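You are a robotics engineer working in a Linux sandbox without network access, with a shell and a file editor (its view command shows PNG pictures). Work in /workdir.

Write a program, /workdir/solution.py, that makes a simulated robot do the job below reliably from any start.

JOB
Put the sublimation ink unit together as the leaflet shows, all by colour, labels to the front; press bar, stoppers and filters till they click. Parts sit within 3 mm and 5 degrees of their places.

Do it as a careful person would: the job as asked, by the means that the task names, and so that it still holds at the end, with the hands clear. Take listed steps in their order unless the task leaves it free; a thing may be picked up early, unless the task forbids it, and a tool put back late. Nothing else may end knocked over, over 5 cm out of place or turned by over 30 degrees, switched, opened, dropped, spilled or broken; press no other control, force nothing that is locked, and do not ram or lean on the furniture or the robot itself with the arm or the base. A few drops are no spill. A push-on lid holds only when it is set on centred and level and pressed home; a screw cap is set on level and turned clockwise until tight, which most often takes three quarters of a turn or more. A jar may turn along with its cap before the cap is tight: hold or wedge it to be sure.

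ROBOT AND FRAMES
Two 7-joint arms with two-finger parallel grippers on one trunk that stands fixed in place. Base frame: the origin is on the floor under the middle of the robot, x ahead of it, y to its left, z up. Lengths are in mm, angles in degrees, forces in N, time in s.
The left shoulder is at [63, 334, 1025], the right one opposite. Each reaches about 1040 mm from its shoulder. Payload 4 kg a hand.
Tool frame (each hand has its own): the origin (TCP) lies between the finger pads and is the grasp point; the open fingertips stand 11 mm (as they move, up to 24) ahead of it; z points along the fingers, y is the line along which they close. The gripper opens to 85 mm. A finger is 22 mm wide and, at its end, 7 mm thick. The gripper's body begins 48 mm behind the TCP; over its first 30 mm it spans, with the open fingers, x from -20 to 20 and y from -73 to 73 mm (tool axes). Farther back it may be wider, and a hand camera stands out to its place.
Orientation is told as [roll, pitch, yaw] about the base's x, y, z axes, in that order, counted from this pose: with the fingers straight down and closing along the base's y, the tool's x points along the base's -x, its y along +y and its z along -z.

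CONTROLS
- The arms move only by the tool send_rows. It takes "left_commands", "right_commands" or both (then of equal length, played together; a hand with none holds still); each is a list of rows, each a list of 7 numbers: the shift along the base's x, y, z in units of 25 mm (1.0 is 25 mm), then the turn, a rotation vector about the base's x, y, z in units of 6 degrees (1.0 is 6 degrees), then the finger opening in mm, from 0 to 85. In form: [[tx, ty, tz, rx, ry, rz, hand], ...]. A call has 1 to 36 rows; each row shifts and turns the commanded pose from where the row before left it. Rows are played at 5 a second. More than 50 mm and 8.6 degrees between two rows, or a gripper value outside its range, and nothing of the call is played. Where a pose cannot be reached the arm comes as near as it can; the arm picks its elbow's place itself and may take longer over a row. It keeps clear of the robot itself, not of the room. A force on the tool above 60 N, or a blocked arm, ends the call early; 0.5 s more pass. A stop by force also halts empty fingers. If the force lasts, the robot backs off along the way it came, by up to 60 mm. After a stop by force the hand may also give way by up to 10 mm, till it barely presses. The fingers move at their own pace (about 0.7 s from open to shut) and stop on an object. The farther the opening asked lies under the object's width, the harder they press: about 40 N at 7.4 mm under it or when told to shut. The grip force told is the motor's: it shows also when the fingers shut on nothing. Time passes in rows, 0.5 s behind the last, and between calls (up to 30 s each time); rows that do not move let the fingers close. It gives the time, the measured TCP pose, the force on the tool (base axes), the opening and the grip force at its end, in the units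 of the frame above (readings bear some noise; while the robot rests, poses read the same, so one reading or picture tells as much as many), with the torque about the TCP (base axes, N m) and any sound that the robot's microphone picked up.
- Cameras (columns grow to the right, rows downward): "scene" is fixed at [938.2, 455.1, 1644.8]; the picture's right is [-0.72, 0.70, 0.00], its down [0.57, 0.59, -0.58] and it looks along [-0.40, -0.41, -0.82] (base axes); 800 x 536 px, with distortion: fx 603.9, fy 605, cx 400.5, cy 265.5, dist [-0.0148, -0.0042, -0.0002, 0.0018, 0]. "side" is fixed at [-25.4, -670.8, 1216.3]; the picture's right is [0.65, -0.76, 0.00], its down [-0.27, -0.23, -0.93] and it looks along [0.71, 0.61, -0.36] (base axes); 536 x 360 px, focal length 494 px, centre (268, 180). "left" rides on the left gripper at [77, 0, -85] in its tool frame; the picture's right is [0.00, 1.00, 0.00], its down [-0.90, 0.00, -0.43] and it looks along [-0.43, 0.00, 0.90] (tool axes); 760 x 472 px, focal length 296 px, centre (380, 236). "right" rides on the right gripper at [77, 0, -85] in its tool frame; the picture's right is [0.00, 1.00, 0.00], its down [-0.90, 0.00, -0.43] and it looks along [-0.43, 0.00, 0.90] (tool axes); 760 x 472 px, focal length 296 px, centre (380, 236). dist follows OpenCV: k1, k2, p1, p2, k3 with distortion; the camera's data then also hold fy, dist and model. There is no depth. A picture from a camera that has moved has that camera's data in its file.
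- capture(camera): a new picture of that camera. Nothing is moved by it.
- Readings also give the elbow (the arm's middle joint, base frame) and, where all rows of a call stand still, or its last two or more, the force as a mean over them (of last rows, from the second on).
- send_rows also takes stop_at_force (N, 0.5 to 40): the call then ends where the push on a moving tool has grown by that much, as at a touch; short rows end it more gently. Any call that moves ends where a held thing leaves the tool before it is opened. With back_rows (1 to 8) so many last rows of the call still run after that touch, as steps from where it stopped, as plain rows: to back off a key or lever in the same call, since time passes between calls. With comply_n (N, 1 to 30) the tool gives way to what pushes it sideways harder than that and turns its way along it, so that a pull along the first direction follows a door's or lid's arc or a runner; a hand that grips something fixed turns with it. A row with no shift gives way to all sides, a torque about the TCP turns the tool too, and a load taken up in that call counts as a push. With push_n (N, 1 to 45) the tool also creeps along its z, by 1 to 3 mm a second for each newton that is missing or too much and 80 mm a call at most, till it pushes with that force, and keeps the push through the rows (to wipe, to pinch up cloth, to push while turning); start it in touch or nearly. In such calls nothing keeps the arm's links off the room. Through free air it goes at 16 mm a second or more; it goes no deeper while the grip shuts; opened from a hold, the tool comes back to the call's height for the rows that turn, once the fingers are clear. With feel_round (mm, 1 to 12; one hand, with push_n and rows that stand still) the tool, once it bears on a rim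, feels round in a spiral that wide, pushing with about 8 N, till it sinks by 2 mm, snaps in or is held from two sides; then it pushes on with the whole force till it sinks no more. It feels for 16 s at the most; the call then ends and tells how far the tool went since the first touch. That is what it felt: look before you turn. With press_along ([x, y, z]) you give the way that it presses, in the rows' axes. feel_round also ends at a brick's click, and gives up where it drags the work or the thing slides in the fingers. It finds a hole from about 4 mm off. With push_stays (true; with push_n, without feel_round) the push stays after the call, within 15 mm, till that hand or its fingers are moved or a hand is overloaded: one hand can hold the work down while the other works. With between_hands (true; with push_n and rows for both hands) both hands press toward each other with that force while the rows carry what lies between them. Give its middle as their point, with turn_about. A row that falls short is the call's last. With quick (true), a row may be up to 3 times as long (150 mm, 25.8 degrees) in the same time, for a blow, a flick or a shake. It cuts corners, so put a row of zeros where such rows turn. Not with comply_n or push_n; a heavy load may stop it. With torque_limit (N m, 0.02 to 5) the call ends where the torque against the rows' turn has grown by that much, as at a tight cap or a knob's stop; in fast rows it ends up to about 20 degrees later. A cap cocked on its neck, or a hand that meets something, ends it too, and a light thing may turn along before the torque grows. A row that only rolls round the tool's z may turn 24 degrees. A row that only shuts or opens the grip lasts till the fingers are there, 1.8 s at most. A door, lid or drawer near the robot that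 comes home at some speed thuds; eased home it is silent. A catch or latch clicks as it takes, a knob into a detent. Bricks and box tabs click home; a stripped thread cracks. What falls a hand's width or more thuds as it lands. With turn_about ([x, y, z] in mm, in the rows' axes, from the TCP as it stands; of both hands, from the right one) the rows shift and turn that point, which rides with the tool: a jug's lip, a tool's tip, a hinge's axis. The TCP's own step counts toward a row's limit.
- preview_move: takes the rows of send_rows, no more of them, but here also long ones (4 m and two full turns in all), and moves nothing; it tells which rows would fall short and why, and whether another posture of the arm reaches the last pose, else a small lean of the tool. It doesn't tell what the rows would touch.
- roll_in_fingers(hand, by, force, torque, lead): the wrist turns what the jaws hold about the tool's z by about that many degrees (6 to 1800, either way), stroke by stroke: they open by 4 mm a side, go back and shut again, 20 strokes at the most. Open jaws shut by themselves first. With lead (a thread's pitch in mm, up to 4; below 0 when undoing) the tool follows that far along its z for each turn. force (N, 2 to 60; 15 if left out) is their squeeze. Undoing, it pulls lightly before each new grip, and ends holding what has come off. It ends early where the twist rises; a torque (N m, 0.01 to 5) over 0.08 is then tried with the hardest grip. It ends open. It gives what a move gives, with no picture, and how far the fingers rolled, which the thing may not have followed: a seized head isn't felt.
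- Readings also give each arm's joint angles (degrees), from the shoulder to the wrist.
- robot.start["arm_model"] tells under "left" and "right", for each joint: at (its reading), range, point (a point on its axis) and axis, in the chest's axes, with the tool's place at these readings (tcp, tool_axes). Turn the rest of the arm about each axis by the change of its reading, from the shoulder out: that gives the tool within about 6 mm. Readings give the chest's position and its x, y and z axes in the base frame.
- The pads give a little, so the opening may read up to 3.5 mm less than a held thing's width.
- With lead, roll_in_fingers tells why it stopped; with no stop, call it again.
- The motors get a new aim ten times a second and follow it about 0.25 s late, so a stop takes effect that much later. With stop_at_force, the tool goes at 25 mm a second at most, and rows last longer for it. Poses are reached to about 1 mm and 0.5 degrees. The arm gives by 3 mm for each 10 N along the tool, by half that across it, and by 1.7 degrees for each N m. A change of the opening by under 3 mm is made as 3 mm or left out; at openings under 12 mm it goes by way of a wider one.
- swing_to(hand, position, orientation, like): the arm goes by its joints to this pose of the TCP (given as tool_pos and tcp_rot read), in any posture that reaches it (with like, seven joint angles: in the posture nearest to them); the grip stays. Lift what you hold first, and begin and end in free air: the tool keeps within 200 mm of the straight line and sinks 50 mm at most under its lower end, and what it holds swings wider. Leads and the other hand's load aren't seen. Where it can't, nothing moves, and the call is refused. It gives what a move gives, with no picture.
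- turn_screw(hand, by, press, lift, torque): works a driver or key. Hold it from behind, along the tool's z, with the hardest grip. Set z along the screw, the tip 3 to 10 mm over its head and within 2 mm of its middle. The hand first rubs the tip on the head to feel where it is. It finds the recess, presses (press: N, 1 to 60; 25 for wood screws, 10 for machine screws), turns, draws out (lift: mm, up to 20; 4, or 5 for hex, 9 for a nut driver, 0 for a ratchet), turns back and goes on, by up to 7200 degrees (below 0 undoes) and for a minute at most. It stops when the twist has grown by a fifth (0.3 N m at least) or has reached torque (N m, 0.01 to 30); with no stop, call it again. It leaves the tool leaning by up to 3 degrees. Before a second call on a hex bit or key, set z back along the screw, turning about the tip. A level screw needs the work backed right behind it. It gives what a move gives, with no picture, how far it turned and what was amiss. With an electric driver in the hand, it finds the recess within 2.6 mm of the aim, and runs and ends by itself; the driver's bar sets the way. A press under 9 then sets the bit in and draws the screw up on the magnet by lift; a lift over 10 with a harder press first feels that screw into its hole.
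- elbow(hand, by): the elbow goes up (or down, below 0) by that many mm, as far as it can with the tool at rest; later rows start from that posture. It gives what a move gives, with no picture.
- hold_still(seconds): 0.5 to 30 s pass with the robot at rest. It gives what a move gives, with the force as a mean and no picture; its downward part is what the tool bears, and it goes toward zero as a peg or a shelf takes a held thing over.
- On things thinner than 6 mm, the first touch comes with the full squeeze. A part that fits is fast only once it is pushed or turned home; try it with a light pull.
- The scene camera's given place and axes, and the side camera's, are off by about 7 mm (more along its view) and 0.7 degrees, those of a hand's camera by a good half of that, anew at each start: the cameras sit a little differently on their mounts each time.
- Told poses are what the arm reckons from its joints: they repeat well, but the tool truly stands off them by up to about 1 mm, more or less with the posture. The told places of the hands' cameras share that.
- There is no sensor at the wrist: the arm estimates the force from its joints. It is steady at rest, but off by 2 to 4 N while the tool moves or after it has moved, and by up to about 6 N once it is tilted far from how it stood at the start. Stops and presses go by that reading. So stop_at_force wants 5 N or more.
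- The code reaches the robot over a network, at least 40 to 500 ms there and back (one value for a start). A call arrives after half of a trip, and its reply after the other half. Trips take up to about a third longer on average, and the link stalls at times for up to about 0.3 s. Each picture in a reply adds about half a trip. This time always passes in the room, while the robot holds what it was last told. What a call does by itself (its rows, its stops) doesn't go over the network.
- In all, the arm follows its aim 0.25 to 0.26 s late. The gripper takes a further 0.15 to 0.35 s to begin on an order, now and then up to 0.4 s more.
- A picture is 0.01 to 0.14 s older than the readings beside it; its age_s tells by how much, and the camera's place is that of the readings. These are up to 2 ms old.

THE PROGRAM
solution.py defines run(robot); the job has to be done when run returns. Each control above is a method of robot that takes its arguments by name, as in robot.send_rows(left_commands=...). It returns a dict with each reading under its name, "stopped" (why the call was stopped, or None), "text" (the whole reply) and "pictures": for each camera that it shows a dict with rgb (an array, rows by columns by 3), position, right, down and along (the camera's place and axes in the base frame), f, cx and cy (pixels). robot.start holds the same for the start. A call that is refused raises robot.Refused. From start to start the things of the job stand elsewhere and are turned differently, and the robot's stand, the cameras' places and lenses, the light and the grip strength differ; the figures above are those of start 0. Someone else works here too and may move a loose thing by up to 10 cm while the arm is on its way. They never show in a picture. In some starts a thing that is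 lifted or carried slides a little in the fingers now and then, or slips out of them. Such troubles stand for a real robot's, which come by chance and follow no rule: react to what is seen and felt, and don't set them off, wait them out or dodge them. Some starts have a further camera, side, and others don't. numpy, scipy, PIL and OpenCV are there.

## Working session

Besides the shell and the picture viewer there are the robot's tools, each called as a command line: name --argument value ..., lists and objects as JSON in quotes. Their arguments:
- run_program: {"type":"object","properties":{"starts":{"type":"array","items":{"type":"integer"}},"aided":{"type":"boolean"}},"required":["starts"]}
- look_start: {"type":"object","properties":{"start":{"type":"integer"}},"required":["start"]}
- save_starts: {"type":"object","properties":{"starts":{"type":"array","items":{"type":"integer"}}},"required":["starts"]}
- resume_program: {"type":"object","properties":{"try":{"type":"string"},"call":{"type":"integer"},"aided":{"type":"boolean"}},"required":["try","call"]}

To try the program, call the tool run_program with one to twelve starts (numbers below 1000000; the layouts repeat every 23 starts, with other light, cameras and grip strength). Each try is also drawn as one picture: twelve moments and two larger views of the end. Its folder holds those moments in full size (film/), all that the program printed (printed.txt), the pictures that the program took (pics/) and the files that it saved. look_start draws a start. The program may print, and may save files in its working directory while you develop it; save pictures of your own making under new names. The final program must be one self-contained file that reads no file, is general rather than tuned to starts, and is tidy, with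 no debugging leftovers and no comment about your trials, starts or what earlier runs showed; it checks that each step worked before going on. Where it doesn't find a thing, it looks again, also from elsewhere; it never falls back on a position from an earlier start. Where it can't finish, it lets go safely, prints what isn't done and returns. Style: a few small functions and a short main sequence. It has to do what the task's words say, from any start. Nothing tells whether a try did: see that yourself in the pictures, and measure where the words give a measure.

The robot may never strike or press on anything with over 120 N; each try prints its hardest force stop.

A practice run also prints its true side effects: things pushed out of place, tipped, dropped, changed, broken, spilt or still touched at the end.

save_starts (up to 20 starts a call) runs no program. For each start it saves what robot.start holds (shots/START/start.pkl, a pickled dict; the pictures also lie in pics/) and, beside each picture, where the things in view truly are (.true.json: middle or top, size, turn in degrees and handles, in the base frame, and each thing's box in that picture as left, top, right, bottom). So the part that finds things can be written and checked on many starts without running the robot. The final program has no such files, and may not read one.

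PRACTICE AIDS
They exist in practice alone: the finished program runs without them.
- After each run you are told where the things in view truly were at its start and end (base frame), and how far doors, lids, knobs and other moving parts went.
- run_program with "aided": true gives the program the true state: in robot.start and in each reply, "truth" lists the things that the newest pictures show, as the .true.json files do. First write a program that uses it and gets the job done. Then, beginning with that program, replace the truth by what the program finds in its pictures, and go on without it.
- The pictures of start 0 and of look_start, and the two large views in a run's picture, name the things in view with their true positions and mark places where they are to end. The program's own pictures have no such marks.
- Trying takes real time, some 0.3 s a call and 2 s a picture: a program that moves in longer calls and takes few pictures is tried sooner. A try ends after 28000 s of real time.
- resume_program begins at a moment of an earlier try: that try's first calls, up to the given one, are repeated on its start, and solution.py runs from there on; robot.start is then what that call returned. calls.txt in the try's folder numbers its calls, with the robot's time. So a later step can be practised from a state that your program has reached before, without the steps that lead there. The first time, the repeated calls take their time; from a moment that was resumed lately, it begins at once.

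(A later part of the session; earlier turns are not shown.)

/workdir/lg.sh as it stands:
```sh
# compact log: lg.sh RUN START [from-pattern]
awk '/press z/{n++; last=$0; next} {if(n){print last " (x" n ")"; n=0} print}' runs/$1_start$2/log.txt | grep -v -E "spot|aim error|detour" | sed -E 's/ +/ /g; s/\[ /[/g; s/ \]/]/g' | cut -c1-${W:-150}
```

```bash
cd /workdir; for s in 171 175; do W=150 sh lg.sh 035 $s | grep -B5 -A6 TROUBLE; echo ======; done; for s in 171 172 173 174 175 176; do echo $s; grep -c felt runs/035_start$s/log.txt; grep -E "felt|push" runs/035_start$s/log.txt; done
```

```text
 w97 inspect black filter | 0.46 [708.4 -58.4 768.5] yaw -15.1 z [0.97, -0.26, 0.0] | 0.16 | 0.16
black filter plan left cost 13.3 17 12 lean 100 tilt 14>10 [581.6 258.9 768.5] t 954
 w98 sighting black filter | 0.56 [708. -58.1 768.1] yaw -15.2 z [0.96, -0.26, 0.0] moved [-0.4 0.3 -0.4] 0.1
black filter plan right cost 5.4 17 12 lean 65 tilt 25>65 final t 1001
 w99 sighting black filter | 0.02 [578.1 257.5 768.3] yaw -3.2 z [-0.06, -1.0, 0.0] moved [-2.7 -1.5 -0.2] 2.8
TROUBLE black filter the black filter is not where it was
 w102 inspect black filter | 0.28 [526.8 252.1 768.5] yaw -104.8 z [-0.26, -0.97, 0.0] | 0.14 | 0.14
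black filter plan right cost 5.4 17 12 lean 65 tilt 25>65 final t 1052
 w103 sighting black filter | 0.60 [529. 254.1 767.5] yaw -104.9 z [-0.26, -0.97, 0.0] moved [2.2 2. -1.] 0.1
 REFUSED [47.8 49.8 0.4 64.9 -40.2 19.2 -75.4] [50.5 52.4 0.4 69.7 -64.6 -13.6 -8.3]
 REFUSED [60.4 53.1 20.8 70.1 -31. -4.5 -54.8] [53. 54.9 0. 74.5 -88.4 -46.5 58.3]
 w104 hold black filter | 0.54 [710.1 138.8 889.4] yaw 90.2 z [0.02, 0.0, 1.0] moved [-1.3 0.4 -1.6] 1.4
======
 w88 inspect cyan filter | 0.50 [610. -67.9 768.5] yaw 22.8 z [0.92, 0.39, 0.0]
cyan filter plan left cost 9.4 17 12 lean 115 tilt 25>25 [553.6 244.9 768.5] t 1071
 w89 sighting cyan filter | 0.70 [609.9 -69.1 767.3] yaw 23.8 z [0.92, 0.4, 0.0] moved [-0.3 -1. -1.2] 1.0
cyan filter plan left cost 4.3 17 12 lean 27 tilt 63>27 final t 1129
 w90 sighting cyan filter | 0.57 [555.1 242.2 767.4] yaw -5.9 z [-0.1, -0.99, 0.0] moved [1.5 -2.8 -1.1] 0.1
TROUBLE cyan filter it slipped out of the fingers
 w93 inspect cyan filter | 0.50 [556.6 254.8 768.5] yaw -96.7 z [-0.12, -0.99, 0.0] | 0.24 | 0.13
cyan filter plan left cost 4.3 17 12 lean 27 tilt 63>27 final t 1177
 w94 sighting cyan filter | 0.54 [556.4 253.9 767.9] yaw -96.4 z [-0.11, -0.99, 0.0] moved [-0.1 -1. -0.6] 0.3
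 w95 hold cyan filter | 0.48 [676.3 206.5 888.3] yaw -27.4 z [-0.0, -0.0, 1.0] moved [-0.7 0.5 -2.1] 0.4
 w95 sighting holder | 0.62 [663. 142.6 759.5] yaw -87.3 z [0.0, 0.0, 1.0] moved [-0.3 0.7 -0.5] 0.1
 w96 hold cyan filter | 0.44 [676.2 206. 862.8] yaw -27.1 z [-0.0, -0.01, 1.0] moved [0. -0.4 0.3] 0.7
--
 sunk to 1.2 [-2. 2.2 4.5]
 press z -1.0 aim -12.2 [-4.4 1.6 16.1] snap drift 0.6 (x4)
 w99 inspect black filter | 0.43 [463.8 84.3 768.5] yaw -72.9 z [0.29, -0.96, 0.0] | 0.15 | 0.12
black filter plan right cost 5.3 17 12 lean 65 tilt 25>65 final t 1256
 w100 sighting black filter | 0.01 [469.3 75.5 773.3] yaw -71.6 z [0.32, -0.95, 0.0] moved [5.8 -8.7 4.8] 1.3
TROUBLE black filter the black filter is not where it was
 w103 inspect black filter | 0.44 [468.6 25. 768.5] yaw -74.0 z [0.28, -0.96, 0.0] | 0.22 | 0.14
black filter plan left cost 5.8 17 12 lean 65 tilt 25>65 final t 1305
 w104 sighting black filter | 0.61 [468.7 25. 766.4] yaw -73.7 z [0.28, -0.96, 0.0] moved [0.2 0. -2.1] 0.3
 w105 hold black filter | 0.58 [680.2 80.4 888.3] yaw 93.1 z [0.03, -0.0, 1.0] moved [-1.3 -0. -1.3] 1.6
 w105 sighting holder | 0.65 [662.1 140.9 760.1] yaw -87.5 z [0.0, 0.0, 1.0] moved [-1. -1.7 0.1] 0.2
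 w106 hold black filter | 0.51 [681.3 78.8 862.3] yaw 92.7 z [0.0, -0.0, 1.0] moved [0.2 -0.1 -0.2] 0.3
======
171
0
172
1
   felt to -2.1 [-4.   1.5 -4.6]  None
173
0
   push left tilt 0 touch 1.0
   push left tilt 12 touch 1.5
174
0
175
1
   felt to -5.6 [ -2.   -0.6 -32.1] it sank and bears again, or is None
176
0
```

View /workdir/runs/035_start175/film.png

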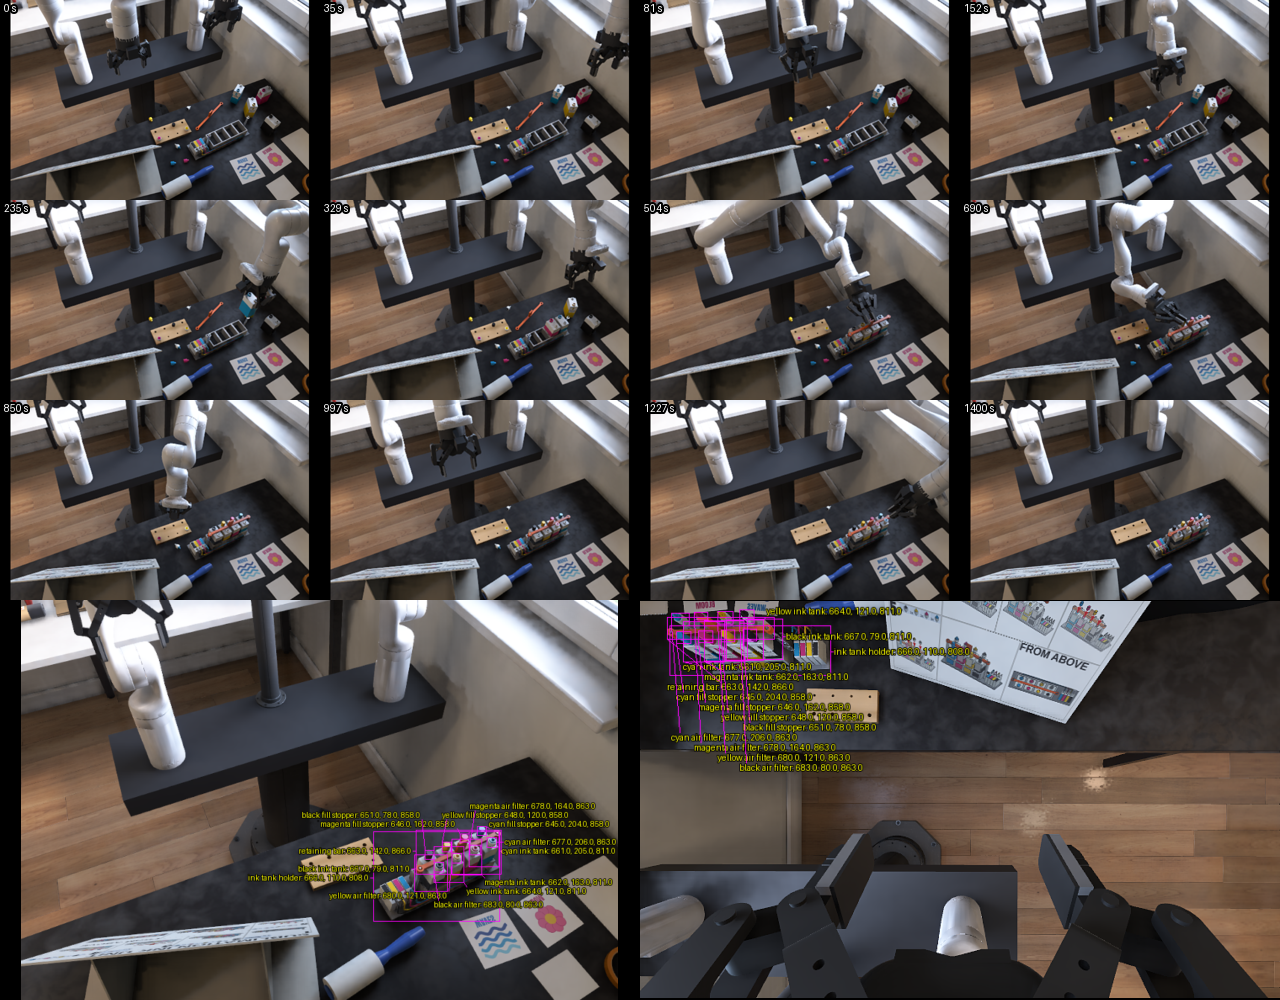

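run_program --starts '[177,178,179,180,181,182,183,184,185,186,187,188]'

```text
start 177: the program did not end by itself; ended at 185 s after 96 calls; force stops 0; side effects: none; picture: runs/036_start177/film.png
truly, at the start (base frame, mm): ink tank holder middle [691.0, 38.0, 808.0], turned -90.0 degrees; cyan ink tank middle [549.0, 253.0, 804.0], turned 30.0 degrees; magenta ink tank middle [782.0, 143.0, 804.0], turned -62.0 degrees; yellow ink tank middle [715.0, 241.0, 804.0], turned -111.0 degrees; black ink tank middle [644.0, 342.0, 804.0], turned 172.0 degrees; retaining bar middle [529.0, 105.0, 766.0], turned -113.0 degrees; cyan fill stopper middle [525.0, -107.0, 767.0], turned 92.0 degrees; magenta fill stopper middle [559.0, -42.0, 775.0], turned -90.0 degrees; yellow fill stopper middle [615.0, 96.0, 767.0], turned 89.0 degrees; black fill stopper middle [559.0, -84.0, 775.0], turned -90.0 degrees; cyan air filter middle [734.0, -135.0, 768.0], turned 77.0 degrees; magenta air filter middle [517.0, -178.0, 768.0], turned 141.0 degrees; yellow air filter middle [753.0, 26.0, 768.0], turned 146.0 degrees; black air filter middle [682.0, -146.0, 768.0], turned 38.0 degrees; plug block middle [580.0, -105.0, 766.0], turned -90.0 degrees
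truly, at the end (base frame, mm): ink tank holder middle [691.0, 38.0, 808.0], turned -90.0 degrees; cyan ink tank middle [549.0, 253.0, 804.0], turned 30.0 degrees; magenta ink tank middle [782.0, 143.0, 804.0], turned -62.0 degrees; yellow ink tank middle [715.0, 241.0, 804.0], turned -111.0 degrees; black ink tank middle [644.0, 342.0, 804.0], turned 172.0 degrees; retaining bar middle [529.0, 105.0, 766.0], turned -113.0 degrees; cyan fill stopper middle [525.0, -107.0, 767.0], turned 92.0 degrees; magenta fill stopper middle [559.0, -42.0, 775.0], turned -90.0 degrees; yellow fill stopper middle [615.0, 96.0, 767.0], turned 89.0 degrees; black fill stopper middle [559.0, -84.0, 775.0], turned -90.0 degrees; cyan air filter middle [734.0, -135.0, 768.0], turned 77.0 degrees; magenta air filter middle [517.0, -178.0, 768.0], turned 141.0 degrees; yellow air filter middle [753.0, 26.0, 768.0], turned 146.0 degrees; black air filter middle [682.0, -146.0, 768.0], turned 38.0 degrees; wave transfer middle [865.0, 95.0, 760.0], its own corners [[820.0, 149.0, 760.0], [811.0, 49.0, 760.0], [910.0, 41.0, 760.0], [919.0, 140.0, 760.0]], 100% lying open; flower transfer middle [870.0, 220.0, 760.0], its own corners [[815.0, 264.0, 760.0], [826.0, 165.0, 760.0], [925.0, 175.0, 760.0], [915.0, 275.0, 760.0]], 100% lying open
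truly, parts that move: window sash turns from 0 (shut) to 80 (open) degrees: 0 at the start, 0 to 0 on the way, 0 at the end; sticky roll turns from 0 (shut) to 360 (open) degrees: 0 at the start, 0 to 0 on the way, 0 at the end

start 178: the program ran to its end; ended at 1669 s after 767 calls; force stops 0; side effects: none; picture: runs/036_start178/film.png
truly, at the start (base frame, mm): ink tank holder middle [707.0, 71.0, 808.0], turned -98.0 degrees; cyan ink tank middle [559.0, 280.0, 804.0], turned -99.0 degrees; magenta ink tank middle [652.0, 418.0, 804.0], turned 13.0 degrees; yellow ink tank middle [731.0, 262.0, 804.0], turned -87.0 degrees; black ink tank middle [734.0, 370.0, 804.0], turned -65.0 degrees; retaining bar middle [575.0, 158.0, 779.0], turned -62.0 degrees; cyan fill stopper middle [528.0, -173.0, 767.0], turned -50.0 degrees; magenta fill stopper middle [715.0, -127.0, 767.0], turned -150.0 degrees; yellow fill stopper middle [674.0, -97.0, 767.0], turned -158.0 degrees; black fill stopper middle [517.0, 7.0, 767.0], turned 163.0 degrees; cyan air filter middle [654.0, -134.0, 768.0], turned 179.0 degrees; magenta air filter middle [512.0, 42.0, 768.0], turned -131.0 degrees; yellow air filter middle [601.0, 8.0, 780.0], turned -90.0 degrees; black air filter middle [513.0, -58.0, 768.0], turned -63.0 degrees; plug block middle [580.0, -55.0, 766.0], turned -90.0 degrees; leaflet middle [693.0, -385.0, 893.0], turned -104.0 degrees
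truly, at the end (base frame, mm): ink tank holder middle [707.0, 71.0, 808.0], turned -98.0 degrees; cyan ink tank middle [721.0, 166.0, 811.0], turned -98.0 degrees; magenta ink tank middle [714.0, 123.0, 811.0], turned -98.0 degrees; yellow ink tank middle [708.0, 82.0, 811.0], turned -98.0 degrees; black ink tank middle [703.0, 41.0, 811.0], turned -98.0 degrees; retaining bar middle [711.0, 103.0, 866.0], turned -98.0 degrees; cyan fill stopper middle [705.0, 168.0, 858.0], turned 148.0 degrees; magenta fill stopper middle [699.0, 126.0, 858.0], turned 175.0 degrees; yellow fill stopper middle [692.0, 84.0, 858.0], turned 180.0 degrees; black fill stopper middle [687.0, 43.0, 858.0], turned 157.0 degrees; cyan air filter middle [737.0, 163.0, 863.0], turned 157.0 degrees; magenta air filter middle [730.0, 121.0, 863.0], turned -167.0 degrees; yellow air filter middle [724.0, 79.0, 863.0], turned -28.0 degrees; black air filter middle [719.0, 39.0, 863.0], turned 171.0 degrees
truly, parts that move: sticky roll turns from 0 (shut) to 360 (open) degrees: 0 at the start, 0 to 0 on the way, 0 at the end
The unit is assembled.

start 179: the program ran to its end; ended at 1508 s after 635 calls; force stops 0; side effects: none; picture: runs/036_start179/film.png
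truly, at the start (base frame, mm): ink tank holder middle [691.0, 38.0, 808.0], turned -90.0 degrees; cyan ink tank middle [553.0, 245.0, 804.0], turned -88.0 degrees; magenta ink tank middle [649.0, 403.0, 804.0], turned -108.0 degrees; yellow ink tank middle [695.0, 235.0, 804.0], turned -84.0 degrees; black ink tank middle [782.0, 172.0, 804.0], turned -37.0 degrees; retaining bar middle [575.0, 108.0, 779.0], turned -62.0 degrees; cyan fill stopper middle [518.0, -151.0, 767.0], turned 89.0 degrees; magenta fill stopper middle [702.0, -181.0, 767.0], turned 9.0 degrees; yellow fill stopper middle [745.0, -148.0, 767.0], turned 124.0 degrees; black fill stopper middle [512.0, -14.0, 767.0], turned 24.0 degrees; cyan air filter middle [609.0, -72.0, 780.0], turned -95.0 degrees; magenta air filter middle [602.0, -156.0, 780.0], turned -95.0 degrees; yellow air filter middle [752.0, -28.0, 768.0], turned 163.0 degrees; black air filter middle [660.0, -151.0, 768.0], turned 119.0 degrees; plug block middle [587.0, -91.0, 766.0], turned -95.0 degrees
truly, at the end (base frame, mm): ink tank holder middle [692.0, 68.0, 808.0], turned -90.0 degrees; cyan ink tank middle [691.0, 86.0, 816.0], turned -83.0 degrees; magenta ink tank middle [649.0, 403.0, 804.0], turned -108.0 degrees; yellow ink tank middle [695.0, 235.0, 804.0], turned -84.0 degrees; black ink tank middle [782.0, 172.0, 804.0], turned -37.0 degrees; retaining bar middle [575.0, 108.0, 779.0], turned -62.0 degrees; cyan fill stopper middle [518.0, -151.0, 767.0], turned 89.0 degrees; magenta fill stopper middle [702.0, -181.0, 767.0], turned 9.0 degrees; yellow fill stopper middle [745.0, -148.0, 767.0], turned 124.0 degrees; black fill stopper middle [512.0, -14.0, 767.0], turned 24.0 degrees; cyan air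 filter middle [609.0, -72.0, 780.0], turned -95.0 degrees; magenta air filter middle [602.0, -156.0, 780.0], turned -95.0 degrees; yellow air filter middle [549.0, 36.0, 768.0], turned 78.0 degrees; black air filter middle [660.0, -151.0, 768.0], turned 119.0 degrees; window sash middle [342.0, 593.0, 1545.0], turned to 0.0 degrees (shut 0.0, open 80.0)
truly, parts that move: window sash turns from 0 (shut) to 80 (open) degrees: 0 at the start, 0 to 0 on the way, 0 at the end; sticky roll turns from 0 (shut) to 360 (open) degrees: 0 at the start, 0 to 0 on the way, 0 at the end
cyan tank: it slipped out of the fingers
cyan tank: it slipped out of the fingers
cyan tank: the cyan tank was not found
cyan tank: the cyan tank was not found
cyan tank: the cyan tank was not found
cyan tank: the cyan tank was not found
cyan tank: there is no way to take it
cyan tank: the cyan tank was not found
Not done: cyan tank, magenta tank, yellow tank, black tank, bar, magenta stopper, yellow stopper, cyan stopper, black stopper, magenta filter, yellow filter, cyan filter, black filter

start 180: the program did not end by itself; ended at 955 s after 474 calls; force stops 0; side effects: none; picture: runs/036_start180/film.png
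truly, at the start (base frame, mm): ink tank holder middle [651.0, 52.0, 808.0], turned -88.0 degrees; cyan ink tank middle [493.0, 231.0, 804.0], turned -89.0 degrees; magenta ink tank middle [620.0, 390.0, 804.0], turned -178.0 degrees; yellow ink tank middle [686.0, 237.0, 804.0], turned -89.0 degrees; black ink tank middle [536.0, 312.0, 804.0], turned 155.0 degrees; retaining bar middle [529.0, 96.0, 779.0], turned -61.0 degrees; cyan fill stopper middle [703.0, -132.0, 767.0], turned -178.0 degrees; magenta fill stopper middle [595.0, -116.0, 767.0], turned -63.0 degrees; yellow fill stopper middle [635.0, -130.0, 767.0], turned -116.0 degrees; black fill stopper middle [597.0, -173.0, 767.0], turned -180.0 degrees; cyan air filter middle [464.0, -245.0, 768.0], turned 124.0 degrees; magenta air filter middle [551.0, -168.0, 780.0], turned -90.0 degrees; yellow air filter middle [551.0, -42.0, 780.0], turned -90.0 degrees; black air filter middle [468.0, -55.0, 768.0], turned -84.0 degrees; plug block middle [530.0, -105.0, 766.0], turned -90.0 degrees; leaflet middle [643.0, -435.0, 893.0], turned -104.0 degrees
truly, at the end (base frame, mm): ink tank holder middle [651.0, 52.0, 808.0], turned -88.0 degrees; cyan ink tank middle [647.0, 147.0, 811.0], turned -88.0 degrees; magenta ink tank middle [649.0, 105.0, 811.0], turned -88.0 degrees; yellow ink tank middle [650.0, 63.0, 811.0], turned -88.0 degrees; black ink tank middle [651.0, 21.0, 811.0], turned -89.0 degrees; retaining bar middle [649.0, 84.0, 866.0], turned 92.0 degrees; cyan fill stopper middle [631.0, 147.0, 858.0], turned 157.0 degrees; magenta fill stopper middle [633.0, 104.0, 858.0], turned -172.0 degrees; yellow fill stopper middle [634.0, 63.0, 858.0], turned 34.0 degrees; black fill stopper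 middle [597.0, -173.0, 767.0], turned -180.0 degrees; cyan air filter middle [464.0, -245.0, 768.0], turned 124.0 degrees; magenta air filter middle [551.0, -168.0, 780.0], turned -90.0 degrees; yellow air filter middle [551.0, -42.0, 780.0], turned -90.0 degrees; black air filter middle [468.0, -55.0, 768.0], turned -84.0 degrees; plug block middle [530.0, -105.0, 766.0], turned -90.0 degrees; lint roller middle [772.0, -140.0, 786.0], turned -86.0 degrees
truly, parts that move: window sash turns from 0 (shut) to 80 (open) degrees: 0 at the start, 0 to 0 on the way, 0 at the end; sticky roll turns from 0 (shut) to 360 (open) degrees: 0 at the start, 0 to 0 on the way, 0 at the end
black stopper: the black stopper is not where it was

start 181: the program ran to its end; ended at 1476 s after 789 calls; force stops 0; side effects: none; picture: runs/036_start181/film.png
truly, at the start (base frame, mm): ink tank holder middle [771.0, 43.0, 808.0], turned -92.0 degrees; cyan ink tank middle [622.0, 230.0, 804.0], turned -73.0 degrees; magenta ink tank middle [733.0, 324.0, 804.0], turned 170.0 degrees; yellow ink tank middle [727.0, 236.0, 804.0], turned -86.0 degrees; black ink tank middle [622.0, 324.0, 804.0], turned -129.0 degrees; retaining bar middle [625.0, 108.0, 779.0], turned -62.0 degrees; cyan fill stopper middle [553.0, -103.0, 767.0], turned -173.0 degrees; magenta fill stopper middle [615.0, -24.0, 775.0], turned -89.0 degrees; yellow fill stopper middle [777.0, -144.0, 767.0], turned 52.0 degrees; black fill stopper middle [615.0, -66.0, 775.0], turned -89.0 degrees; cyan air filter middle [657.0, -65.0, 780.0], turned -89.0 degrees; magenta air filter middle [659.0, -149.0, 780.0], turned -89.0 degrees; yellow air filter middle [568.0, -18.0, 768.0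], turned -57.0 degrees; black air filter middle [718.0, -154.0, 768.0], turned 92.0 degrees; plug block middle [637.0, -86.0, 766.0], turned -89.0 degrees; leaflet middle [743.0, -435.0, 893.0], turned -104.0 degrees
truly, at the end (base frame, mm): ink tank holder middle [771.0, 43.0, 808.0], turned -92.0 degrees; cyan ink tank middle [774.0, 138.0, 811.0], turned -92.0 degrees; magenta ink tank middle [773.0, 96.0, 811.0], turned -92.0 degrees; yellow ink tank middle [771.0, 54.0, 811.0], turned -92.0 degrees; black ink tank middle [769.0, 12.0, 811.0], turned -92.0 degrees; retaining bar middle [772.0, 75.0, 866.0], turned -92.0 degrees; cyan fill stopper middle [758.0, 139.0, 858.0], turned 175.0 degrees; magenta fill stopper middle [757.0, 97.0, 858.0], turned -16.0 degrees; yellow fill stopper middle [755.0, 55.0, 858.0], turned 163.0 degrees; black fill stopper middle [753.0, 13.0, 858.0], turned -101.0 degrees; cyan air filter middle [790.0, 138.0, 863.0], turned 29.0 degrees; magenta air filter middle [789.0, 95.0, 863.0], turned 9.0 degrees; yellow air filter middle [787.0, 54.0, 863.0], turned -13.0 degrees; black air filter middle [785.0, 12.0, 863.0], turned 166.0 degrees; window sash middle [392.0, 593.0, 1545.0], turned to 0.0 degrees (shut 0.0, open 80.0)
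truly, parts that move: window sash turns from 0 (shut) to 80 (open) degrees: 0 at the start, 0 to 0 on the way, 0 at the end; sticky roll turns from 0 (shut) to 360 (open) degrees: 0 at the start, 0 to 0 on the way, 0 at the end
The unit is assembled.

start 182: the program ran to its end; ended at 2794 s after 1553 calls; force stops 0; side effects: none; picture: runs/036_start182/film.png
truly, at the start (base frame, mm): ink tank holder middle [687.0, 39.0, 808.0], turned -91.0 degrees; cyan ink tank middle [573.0, 249.0, 804.0], turned -105.0 degrees; magenta ink tank middle [548.0, 333.0, 804.0], turned 14.0 degrees; yellow ink tank middle [651.0, 246.0, 804.0], turned -41.0 degrees; black ink tank middle [784.0, 106.0, 804.0], turned -94.0 degrees; retaining bar middle [575.0, 108.0, 779.0], turned -62.0 degrees; cyan fill stopper middle [559.0, -126.0, 775.0], turned -90.0 degrees; magenta fill stopper middle [520.0, -221.0, 767.0], turned 39.0 degrees; yellow fill stopper middle [516.0, -116.0, 767.0], turned 46.0 degrees; black fill stopper middle [751.0, -26.0, 767.0], turned 151.0 degrees; cyan air filter middle [721.0, -161.0, 768.0], turned 62.0 degrees; magenta air filter middle [651.0, -165.0, 768.0], turned -160.0 degrees; yellow air filter middle [502.0, -159.0, 768.0], turned 145.0 degrees; black air filter middle [601.0, -126.0, 780.0], turned -90.0 degrees; plug block middle [580.0, -105.0, 766.0], turned -90.0 degrees; leaflet middle [693.0, -435.0, 893.0], turned -104.0 degrees
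truly, at the end (base frame, mm): ink tank holder middle [687.0, 39.0, 808.0], turned -91.0 degrees; cyan ink tank middle [687.0, 134.0, 811.0], turned -91.0 degrees; magenta ink tank middle [687.0, 91.0, 811.0], turned -91.0 degrees; yellow ink tank middle [686.0, 50.0, 811.0], turned -91.0 degrees; black ink tank middle [685.0, 8.0, 811.0], turned -91.0 degrees; retaining bar middle [686.0, 71.0, 866.0], turned -91.0 degrees; cyan fill stopper middle [559.0, -126.0, 775.0], turned -90.0 degrees; magenta fill stopper middle [755.0, 29.0, 770.0], turned -54.0 degrees; yellow fill stopper middle [516.0, -116.0, 767.0], turned 46.0 degrees; black fill stopper middle [549.0, 27.0, 767.0], turned 42.0 degrees; cyan air filter middle [721.0, -161.0, 768.0], turned 62.0 degrees; magenta air filter middle [651.0, -165.0, 768.0], turned -160.0 degrees; yellow air filter middle [502.0, -159.0, 768.0], turned 145.0 degrees; black air filter middle [601.0, -126.0, 780.0], turned -90.0 degrees; window sash middle [342.0, 593.0, 1545.0], turned to 0.0 degrees (shut 0.0, open 80.0)
truly, parts that move: window sash turns from 0 (shut) to 80 (open) degrees: 0 at the start, 0 to 0 on the way, 0 at the end; sticky roll turns from 0 (shut) to 360 (open) degrees: 0 at the start, 0 to 0 on the way, 0 at the end
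black stopper: the fingers did not close on it
black stopper: the black stopper was not found
bar: it slipped out of the fingers
magenta stopper: it slipped out of the fingers
magenta stopper: the magenta stopper was not found
magenta stopper: the magenta stopper was not found
magenta stopper: the magenta stopper was not found
magenta stopper: the magenta stopper was not found
magenta stopper: the magenta stopper was not found
magenta stopper: the magenta stopper was not found
magenta stopper: the magenta stopper was not found
Not done: magenta stopper, yellow stopper, cyan stopper, black stopper, magenta filter, yellow filter, cyan filter, black filter

start 183: the program ran to its end; ended at 1469 s after 775 calls; force stops 0; side effects: none; picture: runs/036_start183/film.png
truly, at the start (base frame, mm): ink tank holder middle [691.0, 38.0, 808.0], turned -90.0 degrees; cyan ink tank middle [588.0, 259.0, 804.0], turned -106.0 degrees; magenta ink tank middle [785.0, 52.0, 804.0], turned -176.0 degrees; yellow ink tank middle [747.0, 227.0, 804.0], turned 106.0 degrees; black ink tank middle [762.0, 373.0, 804.0], turned 80.0 degrees; retaining bar middle [579.0, 114.0, 779.0], turned -60.0 degrees; cyan fill stopper middle [514.0, -123.0, 767.0], turned -130.0 degrees; magenta fill stopper middle [508.0, -10.0, 767.0], turned -81.0 degrees; yellow fill stopper middle [559.0, -166.0, 775.0], turned -90.0 degrees; black fill stopper middle [752.0, 115.0, 767.0], turned 78.0 degrees; cyan air filter middle [520.0, -59.0, 768.0], turned -68.0 degrees; magenta air filter middle [717.0, -168.0, 768.0], turned 4.0 degrees; yellow air filter middle [644.0, -137.0, 768.0], turned -97.0 degrees; black air filter middle [601.0, -124.0, 780.0], turned -90.0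 degrees; plug block middle [581.0, -103.0, 766.0], turned -90.0 degrees; leaflet middle [693.0, -435.0, 893.0], turned -104.0 degrees
truly, at the end (base frame, mm): ink tank holder middle [691.0, 38.0, 808.0], turned -90.0 degrees; cyan ink tank middle [691.0, 133.0, 811.0], turned -89.0 degrees; magenta ink tank middle [691.0, 92.0, 811.0], turned -90.0 degrees; yellow ink tank middle [691.0, 49.0, 811.0], turned -90.0 degrees; black ink tank middle [691.0, 7.0, 811.0], turned -90.0 degrees; retaining bar middle [690.0, 70.0, 866.0], turned -90.0 degrees; cyan fill stopper middle [675.0, 133.0, 858.0], turned -125.0 degrees; magenta fill stopper middle [675.0, 92.0, 858.0], turned 147.0 degrees; yellow fill stopper middle [675.0, 49.0, 858.0], turned -31.0 degrees; black fill stopper middle [675.0, 7.0, 858.0], turned 168.0 degrees; cyan air filter middle [707.0, 133.0, 863.0], turned -173.0 degrees; magenta air filter middle [707.0, 92.0, 863.0], turned 9.0 degrees; yellow air filter middle [707.0, 49.0, 863.0], turned -31.0 degrees; black air filter middle [707.0, 7.0, 863.0], turned 174.0 degrees; window sash middle [342.0, 593.0, 1545.0], turned to 0.0 degrees (shut 0.0, open 80.0)
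truly, parts that move: window sash turns from 0 (shut) to 80 (open) degrees: 0 at the start, 0 to 0 on the way, 0 at the end; sticky roll turns from 0 (shut) to 360 (open) degrees: 0 at the start, 0 to 0 on the way, 0 at the end
The unit is assembled.

start 184: the program ran to its end; ended at 1488 s after 749 calls; force stops 0; side effects: none; picture: runs/036_start184/film.png
truly, at the start (base frame, mm): ink tank holder middle [696.0, 151.0, 808.0], turned -88.0 degrees; cyan ink tank middle [592.0, 320.0, 804.0], turned -112.0 degrees; magenta ink tank middle [787.0, 259.0, 804.0], turned 152.0 degrees; yellow ink tank middle [679.0, 344.0, 804.0], turned -78.0 degrees; black ink tank middle [621.0, 433.0, 804.0], turned 3.0 degrees; retaining bar middle [530.0, 231.0, 766.0], turned 89.0 degrees; cyan fill stopper middle [516.0, -41.0, 767.0], turned -27.0 degrees; magenta fill stopper middle [707.0, -65.0, 767.0], turned -127.0 degrees; yellow fill stopper middle [621.0, 145.0, 767.0], turned -179.0 degrees; black fill stopper middle [729.0, -25.0, 767.0], turned 136.0 degrees; cyan air filter middle [658.0, -50.0, 768.0], turned 55.0 degrees; magenta air filter middle [566.0, 171.0, 768.0], turned -153.0 degrees; yellow air filter middle [605.0, 105.0, 768.0], turned 8.0 degrees; black air filter middle [506.0, 93.0, 768.0], turned 27.0 degrees; plug block middle [580.0, -5.0, 766.0], turned -90.0 degrees; leaflet middle [693.0, -335.0, 893.0], turned -104.0 degrees
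truly, at the end (base frame, mm): ink tank holder middle [696.0, 151.0, 808.0], turned -88.0 degrees; cyan ink tank middle [692.0, 247.0, 811.0], turned -88.0 degrees; magenta ink tank middle [693.0, 205.0, 811.0], turned -88.0 degrees; yellow ink tank middle [695.0, 162.0, 811.0], turned -88.0 degrees; black ink tank middle [697.0, 120.0, 811.0], turned -88.0 degrees; retaining bar middle [694.0, 183.0, 866.0], turned 92.0 degrees; cyan fill stopper middle [676.0, 246.0, 858.0], turned 174.0 degrees; magenta fill stopper middle [677.0, 204.0, 858.0], turned 168.0 degrees; yellow fill stopper middle [679.0, 161.0, 858.0], turned -165.0 degrees; black fill stopper middle [681.0, 119.0, 858.0], turned -168.0 degrees; cyan air filter middle [708.0, 248.0, 863.0], turned 171.0 degrees; magenta air filter middle [709.0, 205.0, 863.0], turned 104.0 degrees; yellow air filter middle [711.0, 162.0, 863.0], turned 113.0 degrees; black air filter middle [713.0, 121.0, 863.0], turned -168.0 degrees
truly, parts that move: sticky roll turns from 0 (shut) to 360 (open) degrees: 0 at the start, 0 to 0 on the way, 0 at the end
The unit is assembled.

start 185: the program ran to its end; ended at 3429 s after 1727 calls; force stops 0; side effects: none; picture: runs/036_start185/film.png
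truly, at the start (base frame, mm): ink tank holder middle [691.0, 38.0, 808.0], turned -90.0 degrees; cyan ink tank middle [585.0, 225.0, 804.0], turned -86.0 degrees; magenta ink tank middle [738.0, 364.0, 804.0], turned -138.0 degrees; yellow ink tank middle [742.0, 257.0, 804.0], turned -81.0 degrees; black ink tank middle [595.0, 327.0, 804.0], turned 96.0 degrees; retaining bar middle [575.0, 108.0, 779.0], turned -62.0 degrees; cyan fill stopper middle [715.0, -152.0, 767.0], turned -28.0 degrees; magenta fill stopper middle [579.0, -20.0, 775.0], turned -89.0 degrees; yellow fill stopper middle [532.0, -167.0, 767.0], turned 11.0 degrees; black fill stopper middle [673.0, -150.0, 767.0], turned 40.0 degrees; cyan air filter middle [519.0, -68.0, 768.0], turned 50.0 degrees; magenta air filter middle [752.0, -84.0, 768.0], turned 117.0 degrees; yellow air filter middle [521.0, -17.0, 768.0], turned -72.0 degrees; black air filter middle [623.0, -103.0, 780.0], turned -89.0 degrees; plug block middle [601.0, -83.0, 766.0], turned -89.0 degrees; leaflet middle [693.0, -435.0, 893.0], turned -104.0 degrees
truly, at the end (base frame, mm): ink tank holder middle [691.0, 38.0, 808.0], turned -90.0 degrees; cyan ink tank middle [691.0, 133.0, 811.0], turned -90.0 degrees; magenta ink tank middle [691.0, 91.0, 811.0], turned -90.0 degrees; yellow ink tank middle [691.0, 49.0, 811.0], turned -89.0 degrees; black ink tank middle [691.0, 7.0, 811.0], turned -90.0 degrees; retaining bar middle [690.0, 70.0, 866.0], turned 90.0 degrees; cyan fill stopper middle [675.0, 133.0, 858.0], turned 148.0 degrees; magenta fill stopper middle [675.0, 91.0, 858.0], turned -70.0 degrees; yellow fill stopper middle [675.0, 48.0, 858.0], turned 129.0 degrees; black fill stopper middle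 [675.0, 7.0, 858.0], turned 138.0 degrees; cyan air filter middle [707.0, 133.0, 863.0], turned 180.0 degrees; magenta air filter middle [707.0, 91.0, 863.0], turned 104.0 degrees; yellow air filter middle [707.0, 49.0, 863.0], turned 141.0 degrees; black air filter middle [707.0, 6.0, 863.0], turned 44.0 degrees; window sash middle [342.0, 593.0, 1545.0], turned to 0.0 degrees (shut 0.0, open 80.0)
truly, parts that move: window sash turns from 0 (shut) to 80 (open) degrees: 0 at the start, 0 to 0 on the way, 0 at the end; sticky roll turns from 0 (shut) to 360 (open) degrees: 0 at the start, 0 to 0 on the way, 0 at the end
yellow stopper: the yellow stopper is not where it was
yellow stopper: there is no free way
yellow stopper: there is no free way
yellow stopper: there is no free way
yellow stopper: there is no free way
magenta filter: it slipped out of the fingers
magenta filter: the magenta filter is not where it was
magenta filter: the magenta filter was not found
magenta filter: the magenta filter is not where it was
magenta filter: the magenta filter is not where it was
magenta filter: the magenta filter is not where it was
magenta filter: it has shifted in the fingers
The unit is assembled.

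start 186: the program ran to its end; ended at 1496 s after 751 calls; force stops 0; side effects: none; picture: runs/036_start186/film.png
truly, at the start (base frame, mm): ink tank holder middle [691.0, 138.0, 808.0], turned -90.0 degrees; cyan ink tank middle [572.0, 328.0, 804.0], turned -81.0 degrees; magenta ink tank middle [718.0, 397.0, 804.0], turned -124.0 degrees; yellow ink tank middle [720.0, 324.0, 804.0], turned 77.0 degrees; black ink tank middle [617.0, 448.0, 804.0], turned -52.0 degrees; retaining bar middle [575.0, 208.0, 779.0], turned -62.0 degrees; cyan fill stopper middle [754.0, -56.0, 767.0], turned -37.0 degrees; magenta fill stopper middle [516.0, 327.0, 767.0], turned 15.0 degrees; yellow fill stopper middle [517.0, -5.0, 767.0], turned -33.0 degrees; black fill stopper middle [761.0, 47.0, 767.0], turned 168.0 degrees; cyan air filter middle [611.0, 27.0, 780.0], turned -92.0 degrees; magenta air filter middle [701.0, -55.0, 768.0], turned -83.0 degrees; yellow air filter middle [517.0, -151.0, 768.0], turned 129.0 degrees; black air filter middle [655.0, -40.0, 768.0], turned -99.0 degrees; plug block middle [589.0, 6.0, 766.0], turned -92.0 degrees; leaflet middle [693.0, -335.0, 893.0], turned -104.0 degrees
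truly, at the end (base frame, mm): ink tank holder middle [691.0, 138.0, 808.0], turned -90.0 degrees; cyan ink tank middle [690.0, 233.0, 811.0], turned -90.0 degrees; magenta ink tank middle [691.0, 191.0, 811.0], turned -90.0 degrees; yellow ink tank middle [690.0, 149.0, 811.0], turned -90.0 degrees; black ink tank middle [691.0, 106.0, 811.0], turned -90.0 degrees; retaining bar middle [690.0, 170.0, 866.0], turned -90.0 degrees; cyan fill stopper middle [674.0, 233.0, 858.0], turned -177.0 degrees; magenta fill stopper middle [675.0, 191.0, 858.0], turned 178.0 degrees; yellow fill stopper middle [674.0, 149.0, 858.0], turned 163.0 degrees; black fill stopper middle [675.0, 107.0, 858.0], turned -154.0 degrees; cyan air filter middle [706.0, 233.0, 863.0], turned -172.0 degrees; magenta air filter middle [707.0, 191.0, 863.0], turned 58.0 degrees; yellow air filter middle [706.0, 150.0, 863.0], turned 51.0 degrees; black air filter middle [707.0, 106.0, 863.0], turned 178.0 degrees
truly, parts that move: sticky roll turns from 0 (shut) to 360 (open) degrees: 0 at the start, 0 to 0 on the way, 0 at the end
The unit is assembled.

start 187: the program ran to its end; ended at 3180 s after 1470 calls; force stops 0; side effects: none; picture: runs/036_start187/film.png
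truly, at the start (base frame, mm): ink tank holder middle [783.0, 89.0, 808.0], turned 91.0 degrees; cyan ink tank middle [584.0, 73.0, 804.0], turned 52.0 degrees; magenta ink tank middle [605.0, 437.0, 804.0], turned 119.0 degrees; yellow ink tank middle [698.0, 245.0, 804.0], turned -76.0 degrees; black ink tank middle [806.0, 339.0, 804.0], turned 24.0 degrees; retaining bar middle [568.0, 251.0, 766.0], turned -89.0 degrees; cyan fill stopper middle [724.0, -78.0, 767.0], turned -75.0 degrees; magenta fill stopper middle [645.0, 222.0, 767.0], turned 76.0 degrees; yellow fill stopper middle [691.0, 177.0, 767.0], turned -19.0 degrees; black fill stopper middle [670.0, 130.0, 767.0], turned -91.0 degrees; cyan air filter middle [562.0, -56.0, 768.0], turned 172.0 degrees; magenta air filter middle [704.0, -7.0, 768.0], turned 161.0 degrees; yellow air filter middle [697.0, 80.0, 768.0], turned -111.0 degrees; black air filter middle [627.0, 168.0, 768.0], turned -167.0 degrees; plug block middle [630.0, -55.0, 766.0], turned -90.0 degrees
truly, at the end (base frame, mm): ink tank holder middle [783.0, 89.0, 808.0], turned 91.0 degrees; cyan ink tank middle [786.0, -7.0, 811.0], turned 91.0 degrees; magenta ink tank middle [785.0, 35.0, 811.0], turned 91.0 degrees; yellow ink tank middle [785.0, 78.0, 811.0], turned 91.0 degrees; black ink tank middle [783.0, 120.0, 811.0], turned 91.0 degrees; retaining bar middle [785.0, 57.0, 866.0], turned 91.0 degrees; cyan fill stopper middle [724.0, -78.0, 767.0], turned -75.0 degrees; magenta fill stopper middle [801.0, 35.0, 858.0], turned -96.0 degrees; yellow fill stopper middle [801.0, 78.0, 860.0], turned 69.0 degrees; black fill stopper middle [670.0, 130.0, 767.0], turned -91.0 degrees; cyan air filter middle [562.0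, -56.0, 768.0], turned 172.0 degrees; magenta air filter middle [704.0, -7.0, 768.0], turned 161.0 degrees; yellow air filter middle [697.0, 80.0, 768.0], turned -111.0 degrees; black air filter middle [627.0, 168.0, 768.0], turned -167.0 degrees
truly, parts that move: sticky roll turns from 0 (shut) to 360 (open) degrees: 0 at the start, 0 to 0 on the way, 0 at the end
yellow stopper: it slipped out of the fingers
yellow stopper: the yellow stopper was not found
yellow stopper: the yellow stopper was not found
yellow stopper: the yellow stopper was not found
yellow stopper: the yellow stopper was not found
yellow stopper: the yellow stopper was not found
yellow stopper: the yellow stopper was not found
yellow stopper: the yellow stopper was not found
Not done: yellow stopper, cyan stopper, black stopper, magenta filter, yellow filter, cyan filter, black filter

start 188: the program ran to its end; ended at 2684 s after 1272 calls; force stops 0; side effects: none; picture: runs/036_start188/film.png
truly, at the start (base frame, mm): ink tank holder middle [784.0, 37.0, 808.0], turned -93.0 degrees; cyan ink tank middle [603.0, 246.0, 804.0], turned -72.0 degrees; magenta ink tank middle [781.0, 354.0, 804.0], turned -105.0 degrees; yellow ink tank middle [746.0, 231.0, 804.0], turned -21.0 degrees; black ink tank middle [630.0, 322.0, 804.0], turned 6.0 degrees; retaining bar middle [636.0, 103.0, 779.0], turned -68.0 degrees; cyan fill stopper middle [609.0, -126.0, 775.0], turned -90.0 degrees; magenta fill stopper middle [707.0, -68.0, 767.0], turned 32.0 degrees; yellow fill stopper middle [570.0, -109.0, 767.0], turned 12.0 degrees; black fill stopper middle [565.0, -176.0, 767.0], turned 110.0 degrees; cyan air filter middle [570.0, -77.0, 768.0], turned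 43.0 degrees; magenta air filter middle [740.0, -163.0, 768.0], turned 138.0 degrees; yellow air filter middle [651.0, -42.0, 780.0], turned -90.0 degrees; black air filter middle [693.0, -161.0, 768.0], turned 107.0 degrees; plug block middle [630.0, -105.0, 766.0], turned -90.0 degrees; leaflet middle [729.0, -432.0, 893.0], turned -105.0 degrees
truly, at the end (base frame, mm): ink tank holder middle [784.0, 37.0, 808.0], turned -93.0 degrees; cyan ink tank middle [788.0, 133.0, 811.0], turned -93.0 degrees; magenta ink tank middle [786.0, 91.0, 811.0], turned -94.0 degrees; yellow ink tank middle [784.0, 48.0, 811.0], turned -93.0 degrees; black ink tank middle [780.0, 6.0, 811.0], turned 87.0 degrees; retaining bar middle [784.0, 69.0, 866.0], turned -93.0 degrees; cyan fill stopper middle [772.0, 133.0, 858.0], turned -111.0 degrees; magenta fill stopper middle [770.0, 92.0, 858.0], turned 155.0 degrees; yellow fill stopper middle [768.0, 49.0, 858.0], turned -148.0 degrees; black fill stopper middle [658.0, 38.0, 767.0], turned -10.0 degrees; cyan air filter middle [570.0, -77.0, 768.0], turned 43.0 degrees; magenta air filter middle [740.0, -163.0, 768.0], turned 138.0 degrees; yellow air filter middle [651.0, -42.0, 780.0], turned -90.0 degrees; black air filter middle [693.0, -161.0, 768.0], turned 107.0 degrees; window sash middle [392.0, 593.0, 1545.0], turned to 0.0 degrees (shut 0.0, open 80.0)
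truly, parts that move: window sash turns from 0 (shut) to 80 (open) degrees: 0 at the start, 0 to 0 on the way, 0 at the end
black tank: it slipped out of the fingers
black stopper: it did not go in
black stopper: the black stopper is not where it was
black stopper: it did not go in
black stopper: the black stopper is not where it was
black stopper: the black stopper is not where it was
black stopper: the black stopper is not where it was
black stopper: the black stopper is not where it was
black stopper: it did not go in
Not done: black stopper, magenta filter, yellow filter, cyan filter, black filter
```

```bash
cd /workdir; for s in 177 180; do echo == $s; ls runs/036_start$s | grep -v '^w'; cat runs/036_start$s/printed.txt; tail -3 runs/036_start$s/calls.txt | cut -c1-250; tail -4 runs/036_start$s/log.txt | cut -c1-200; tail -2 runs/036_start$s/moves.txt | cut -c1-200; done; free -m; nproc
```

```text
== 177
calls.txt
film
film.png
log.txt
moves.txt
pics
printed.txt
solution.py
94 184.1 s swing_to
95 185.2 s send_rows
96 185.3 s capture
  w15 spot magenta stopper | 0.49 [559.2 -41.9 765. ] yaw 0.1 z [0.0, 0.0, 1.0]
  w15 spot yellow stopper | 0.51 [614.3 106.9 767. ] yaw -91.0 z [-0.02, -1.0, 0.0] | 0.18
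  w15 spot black stopper | 0.50 [559.2 -83.9 765. ] yaw 0.0 z [0.0, 0.0, 1.0]
  w18 inspect yellow filter | 0.51 [739.7  34.9 768.5] yaw -33.7 z [0.83, -0.55, 0.0] | 0.18 | 0.16
w18 l t 184.1 p [713.4 151.8 927.5] aim-p [0.2 0.  0.1] F [-0.5 -1.5  0. ] gap 85.1 ff 0.2 q [19, 40, 0, 75, 11, 42, -26] 
w18 l t 185.2 p [714.3 153.3 857.4] aim-p [-0.4 -0.1  0.3] F [-0.9 -1.1  0.5] gap 85.1 ff 0.1 q [20, 45, 2, 80, 12, 32, -27] 
== 180
calls.txt
film
film.png
log.txt
moves.txt
pics
printed.txt
solution.py
black stopper: the black stopper is not where it was
472 953.1 s swing_to
473 954.8 s send_rows
474 955.2 s capture
  w73 sighting black stopper | 0.22 [ 586.9 -174.5  767.3] yaw 1.2 z [1.0, 0.02, 0.0] moved [-0.3 -1.1  0.3] 0.3
TROUBLE black stopper the black stopper is not where it was
   detour 1
  w76 inspect black stopper | 0.25 [ 587.1 -173.5  767. ] yaw -1.3 z [1.0, -0.02, 0.0] | 0.20 | 0.10
w76 r t 953.1 p [575.7 -49.6 932. ] aim-p [-0.5 -0.5  0.5] F [-0.1  1.  -1.2] gap 85.0 ff 0.0 q [35, 32, 1, 90, 18, 42, -47] 
w76 r t 954.8 p [576.6 -51.9 852.9] aim-p [-0.6  0.1 -0.4] F [ 1.9  1.7 -0.9] gap 85.0 ff 0.0 q [37, 38, 4, 95, 20, 30, -51] 
               total        used        free      shared  buff/cache   available
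Mem:            3984         454        2720          13        1057        3530
Swap:              0           0           0
2
```

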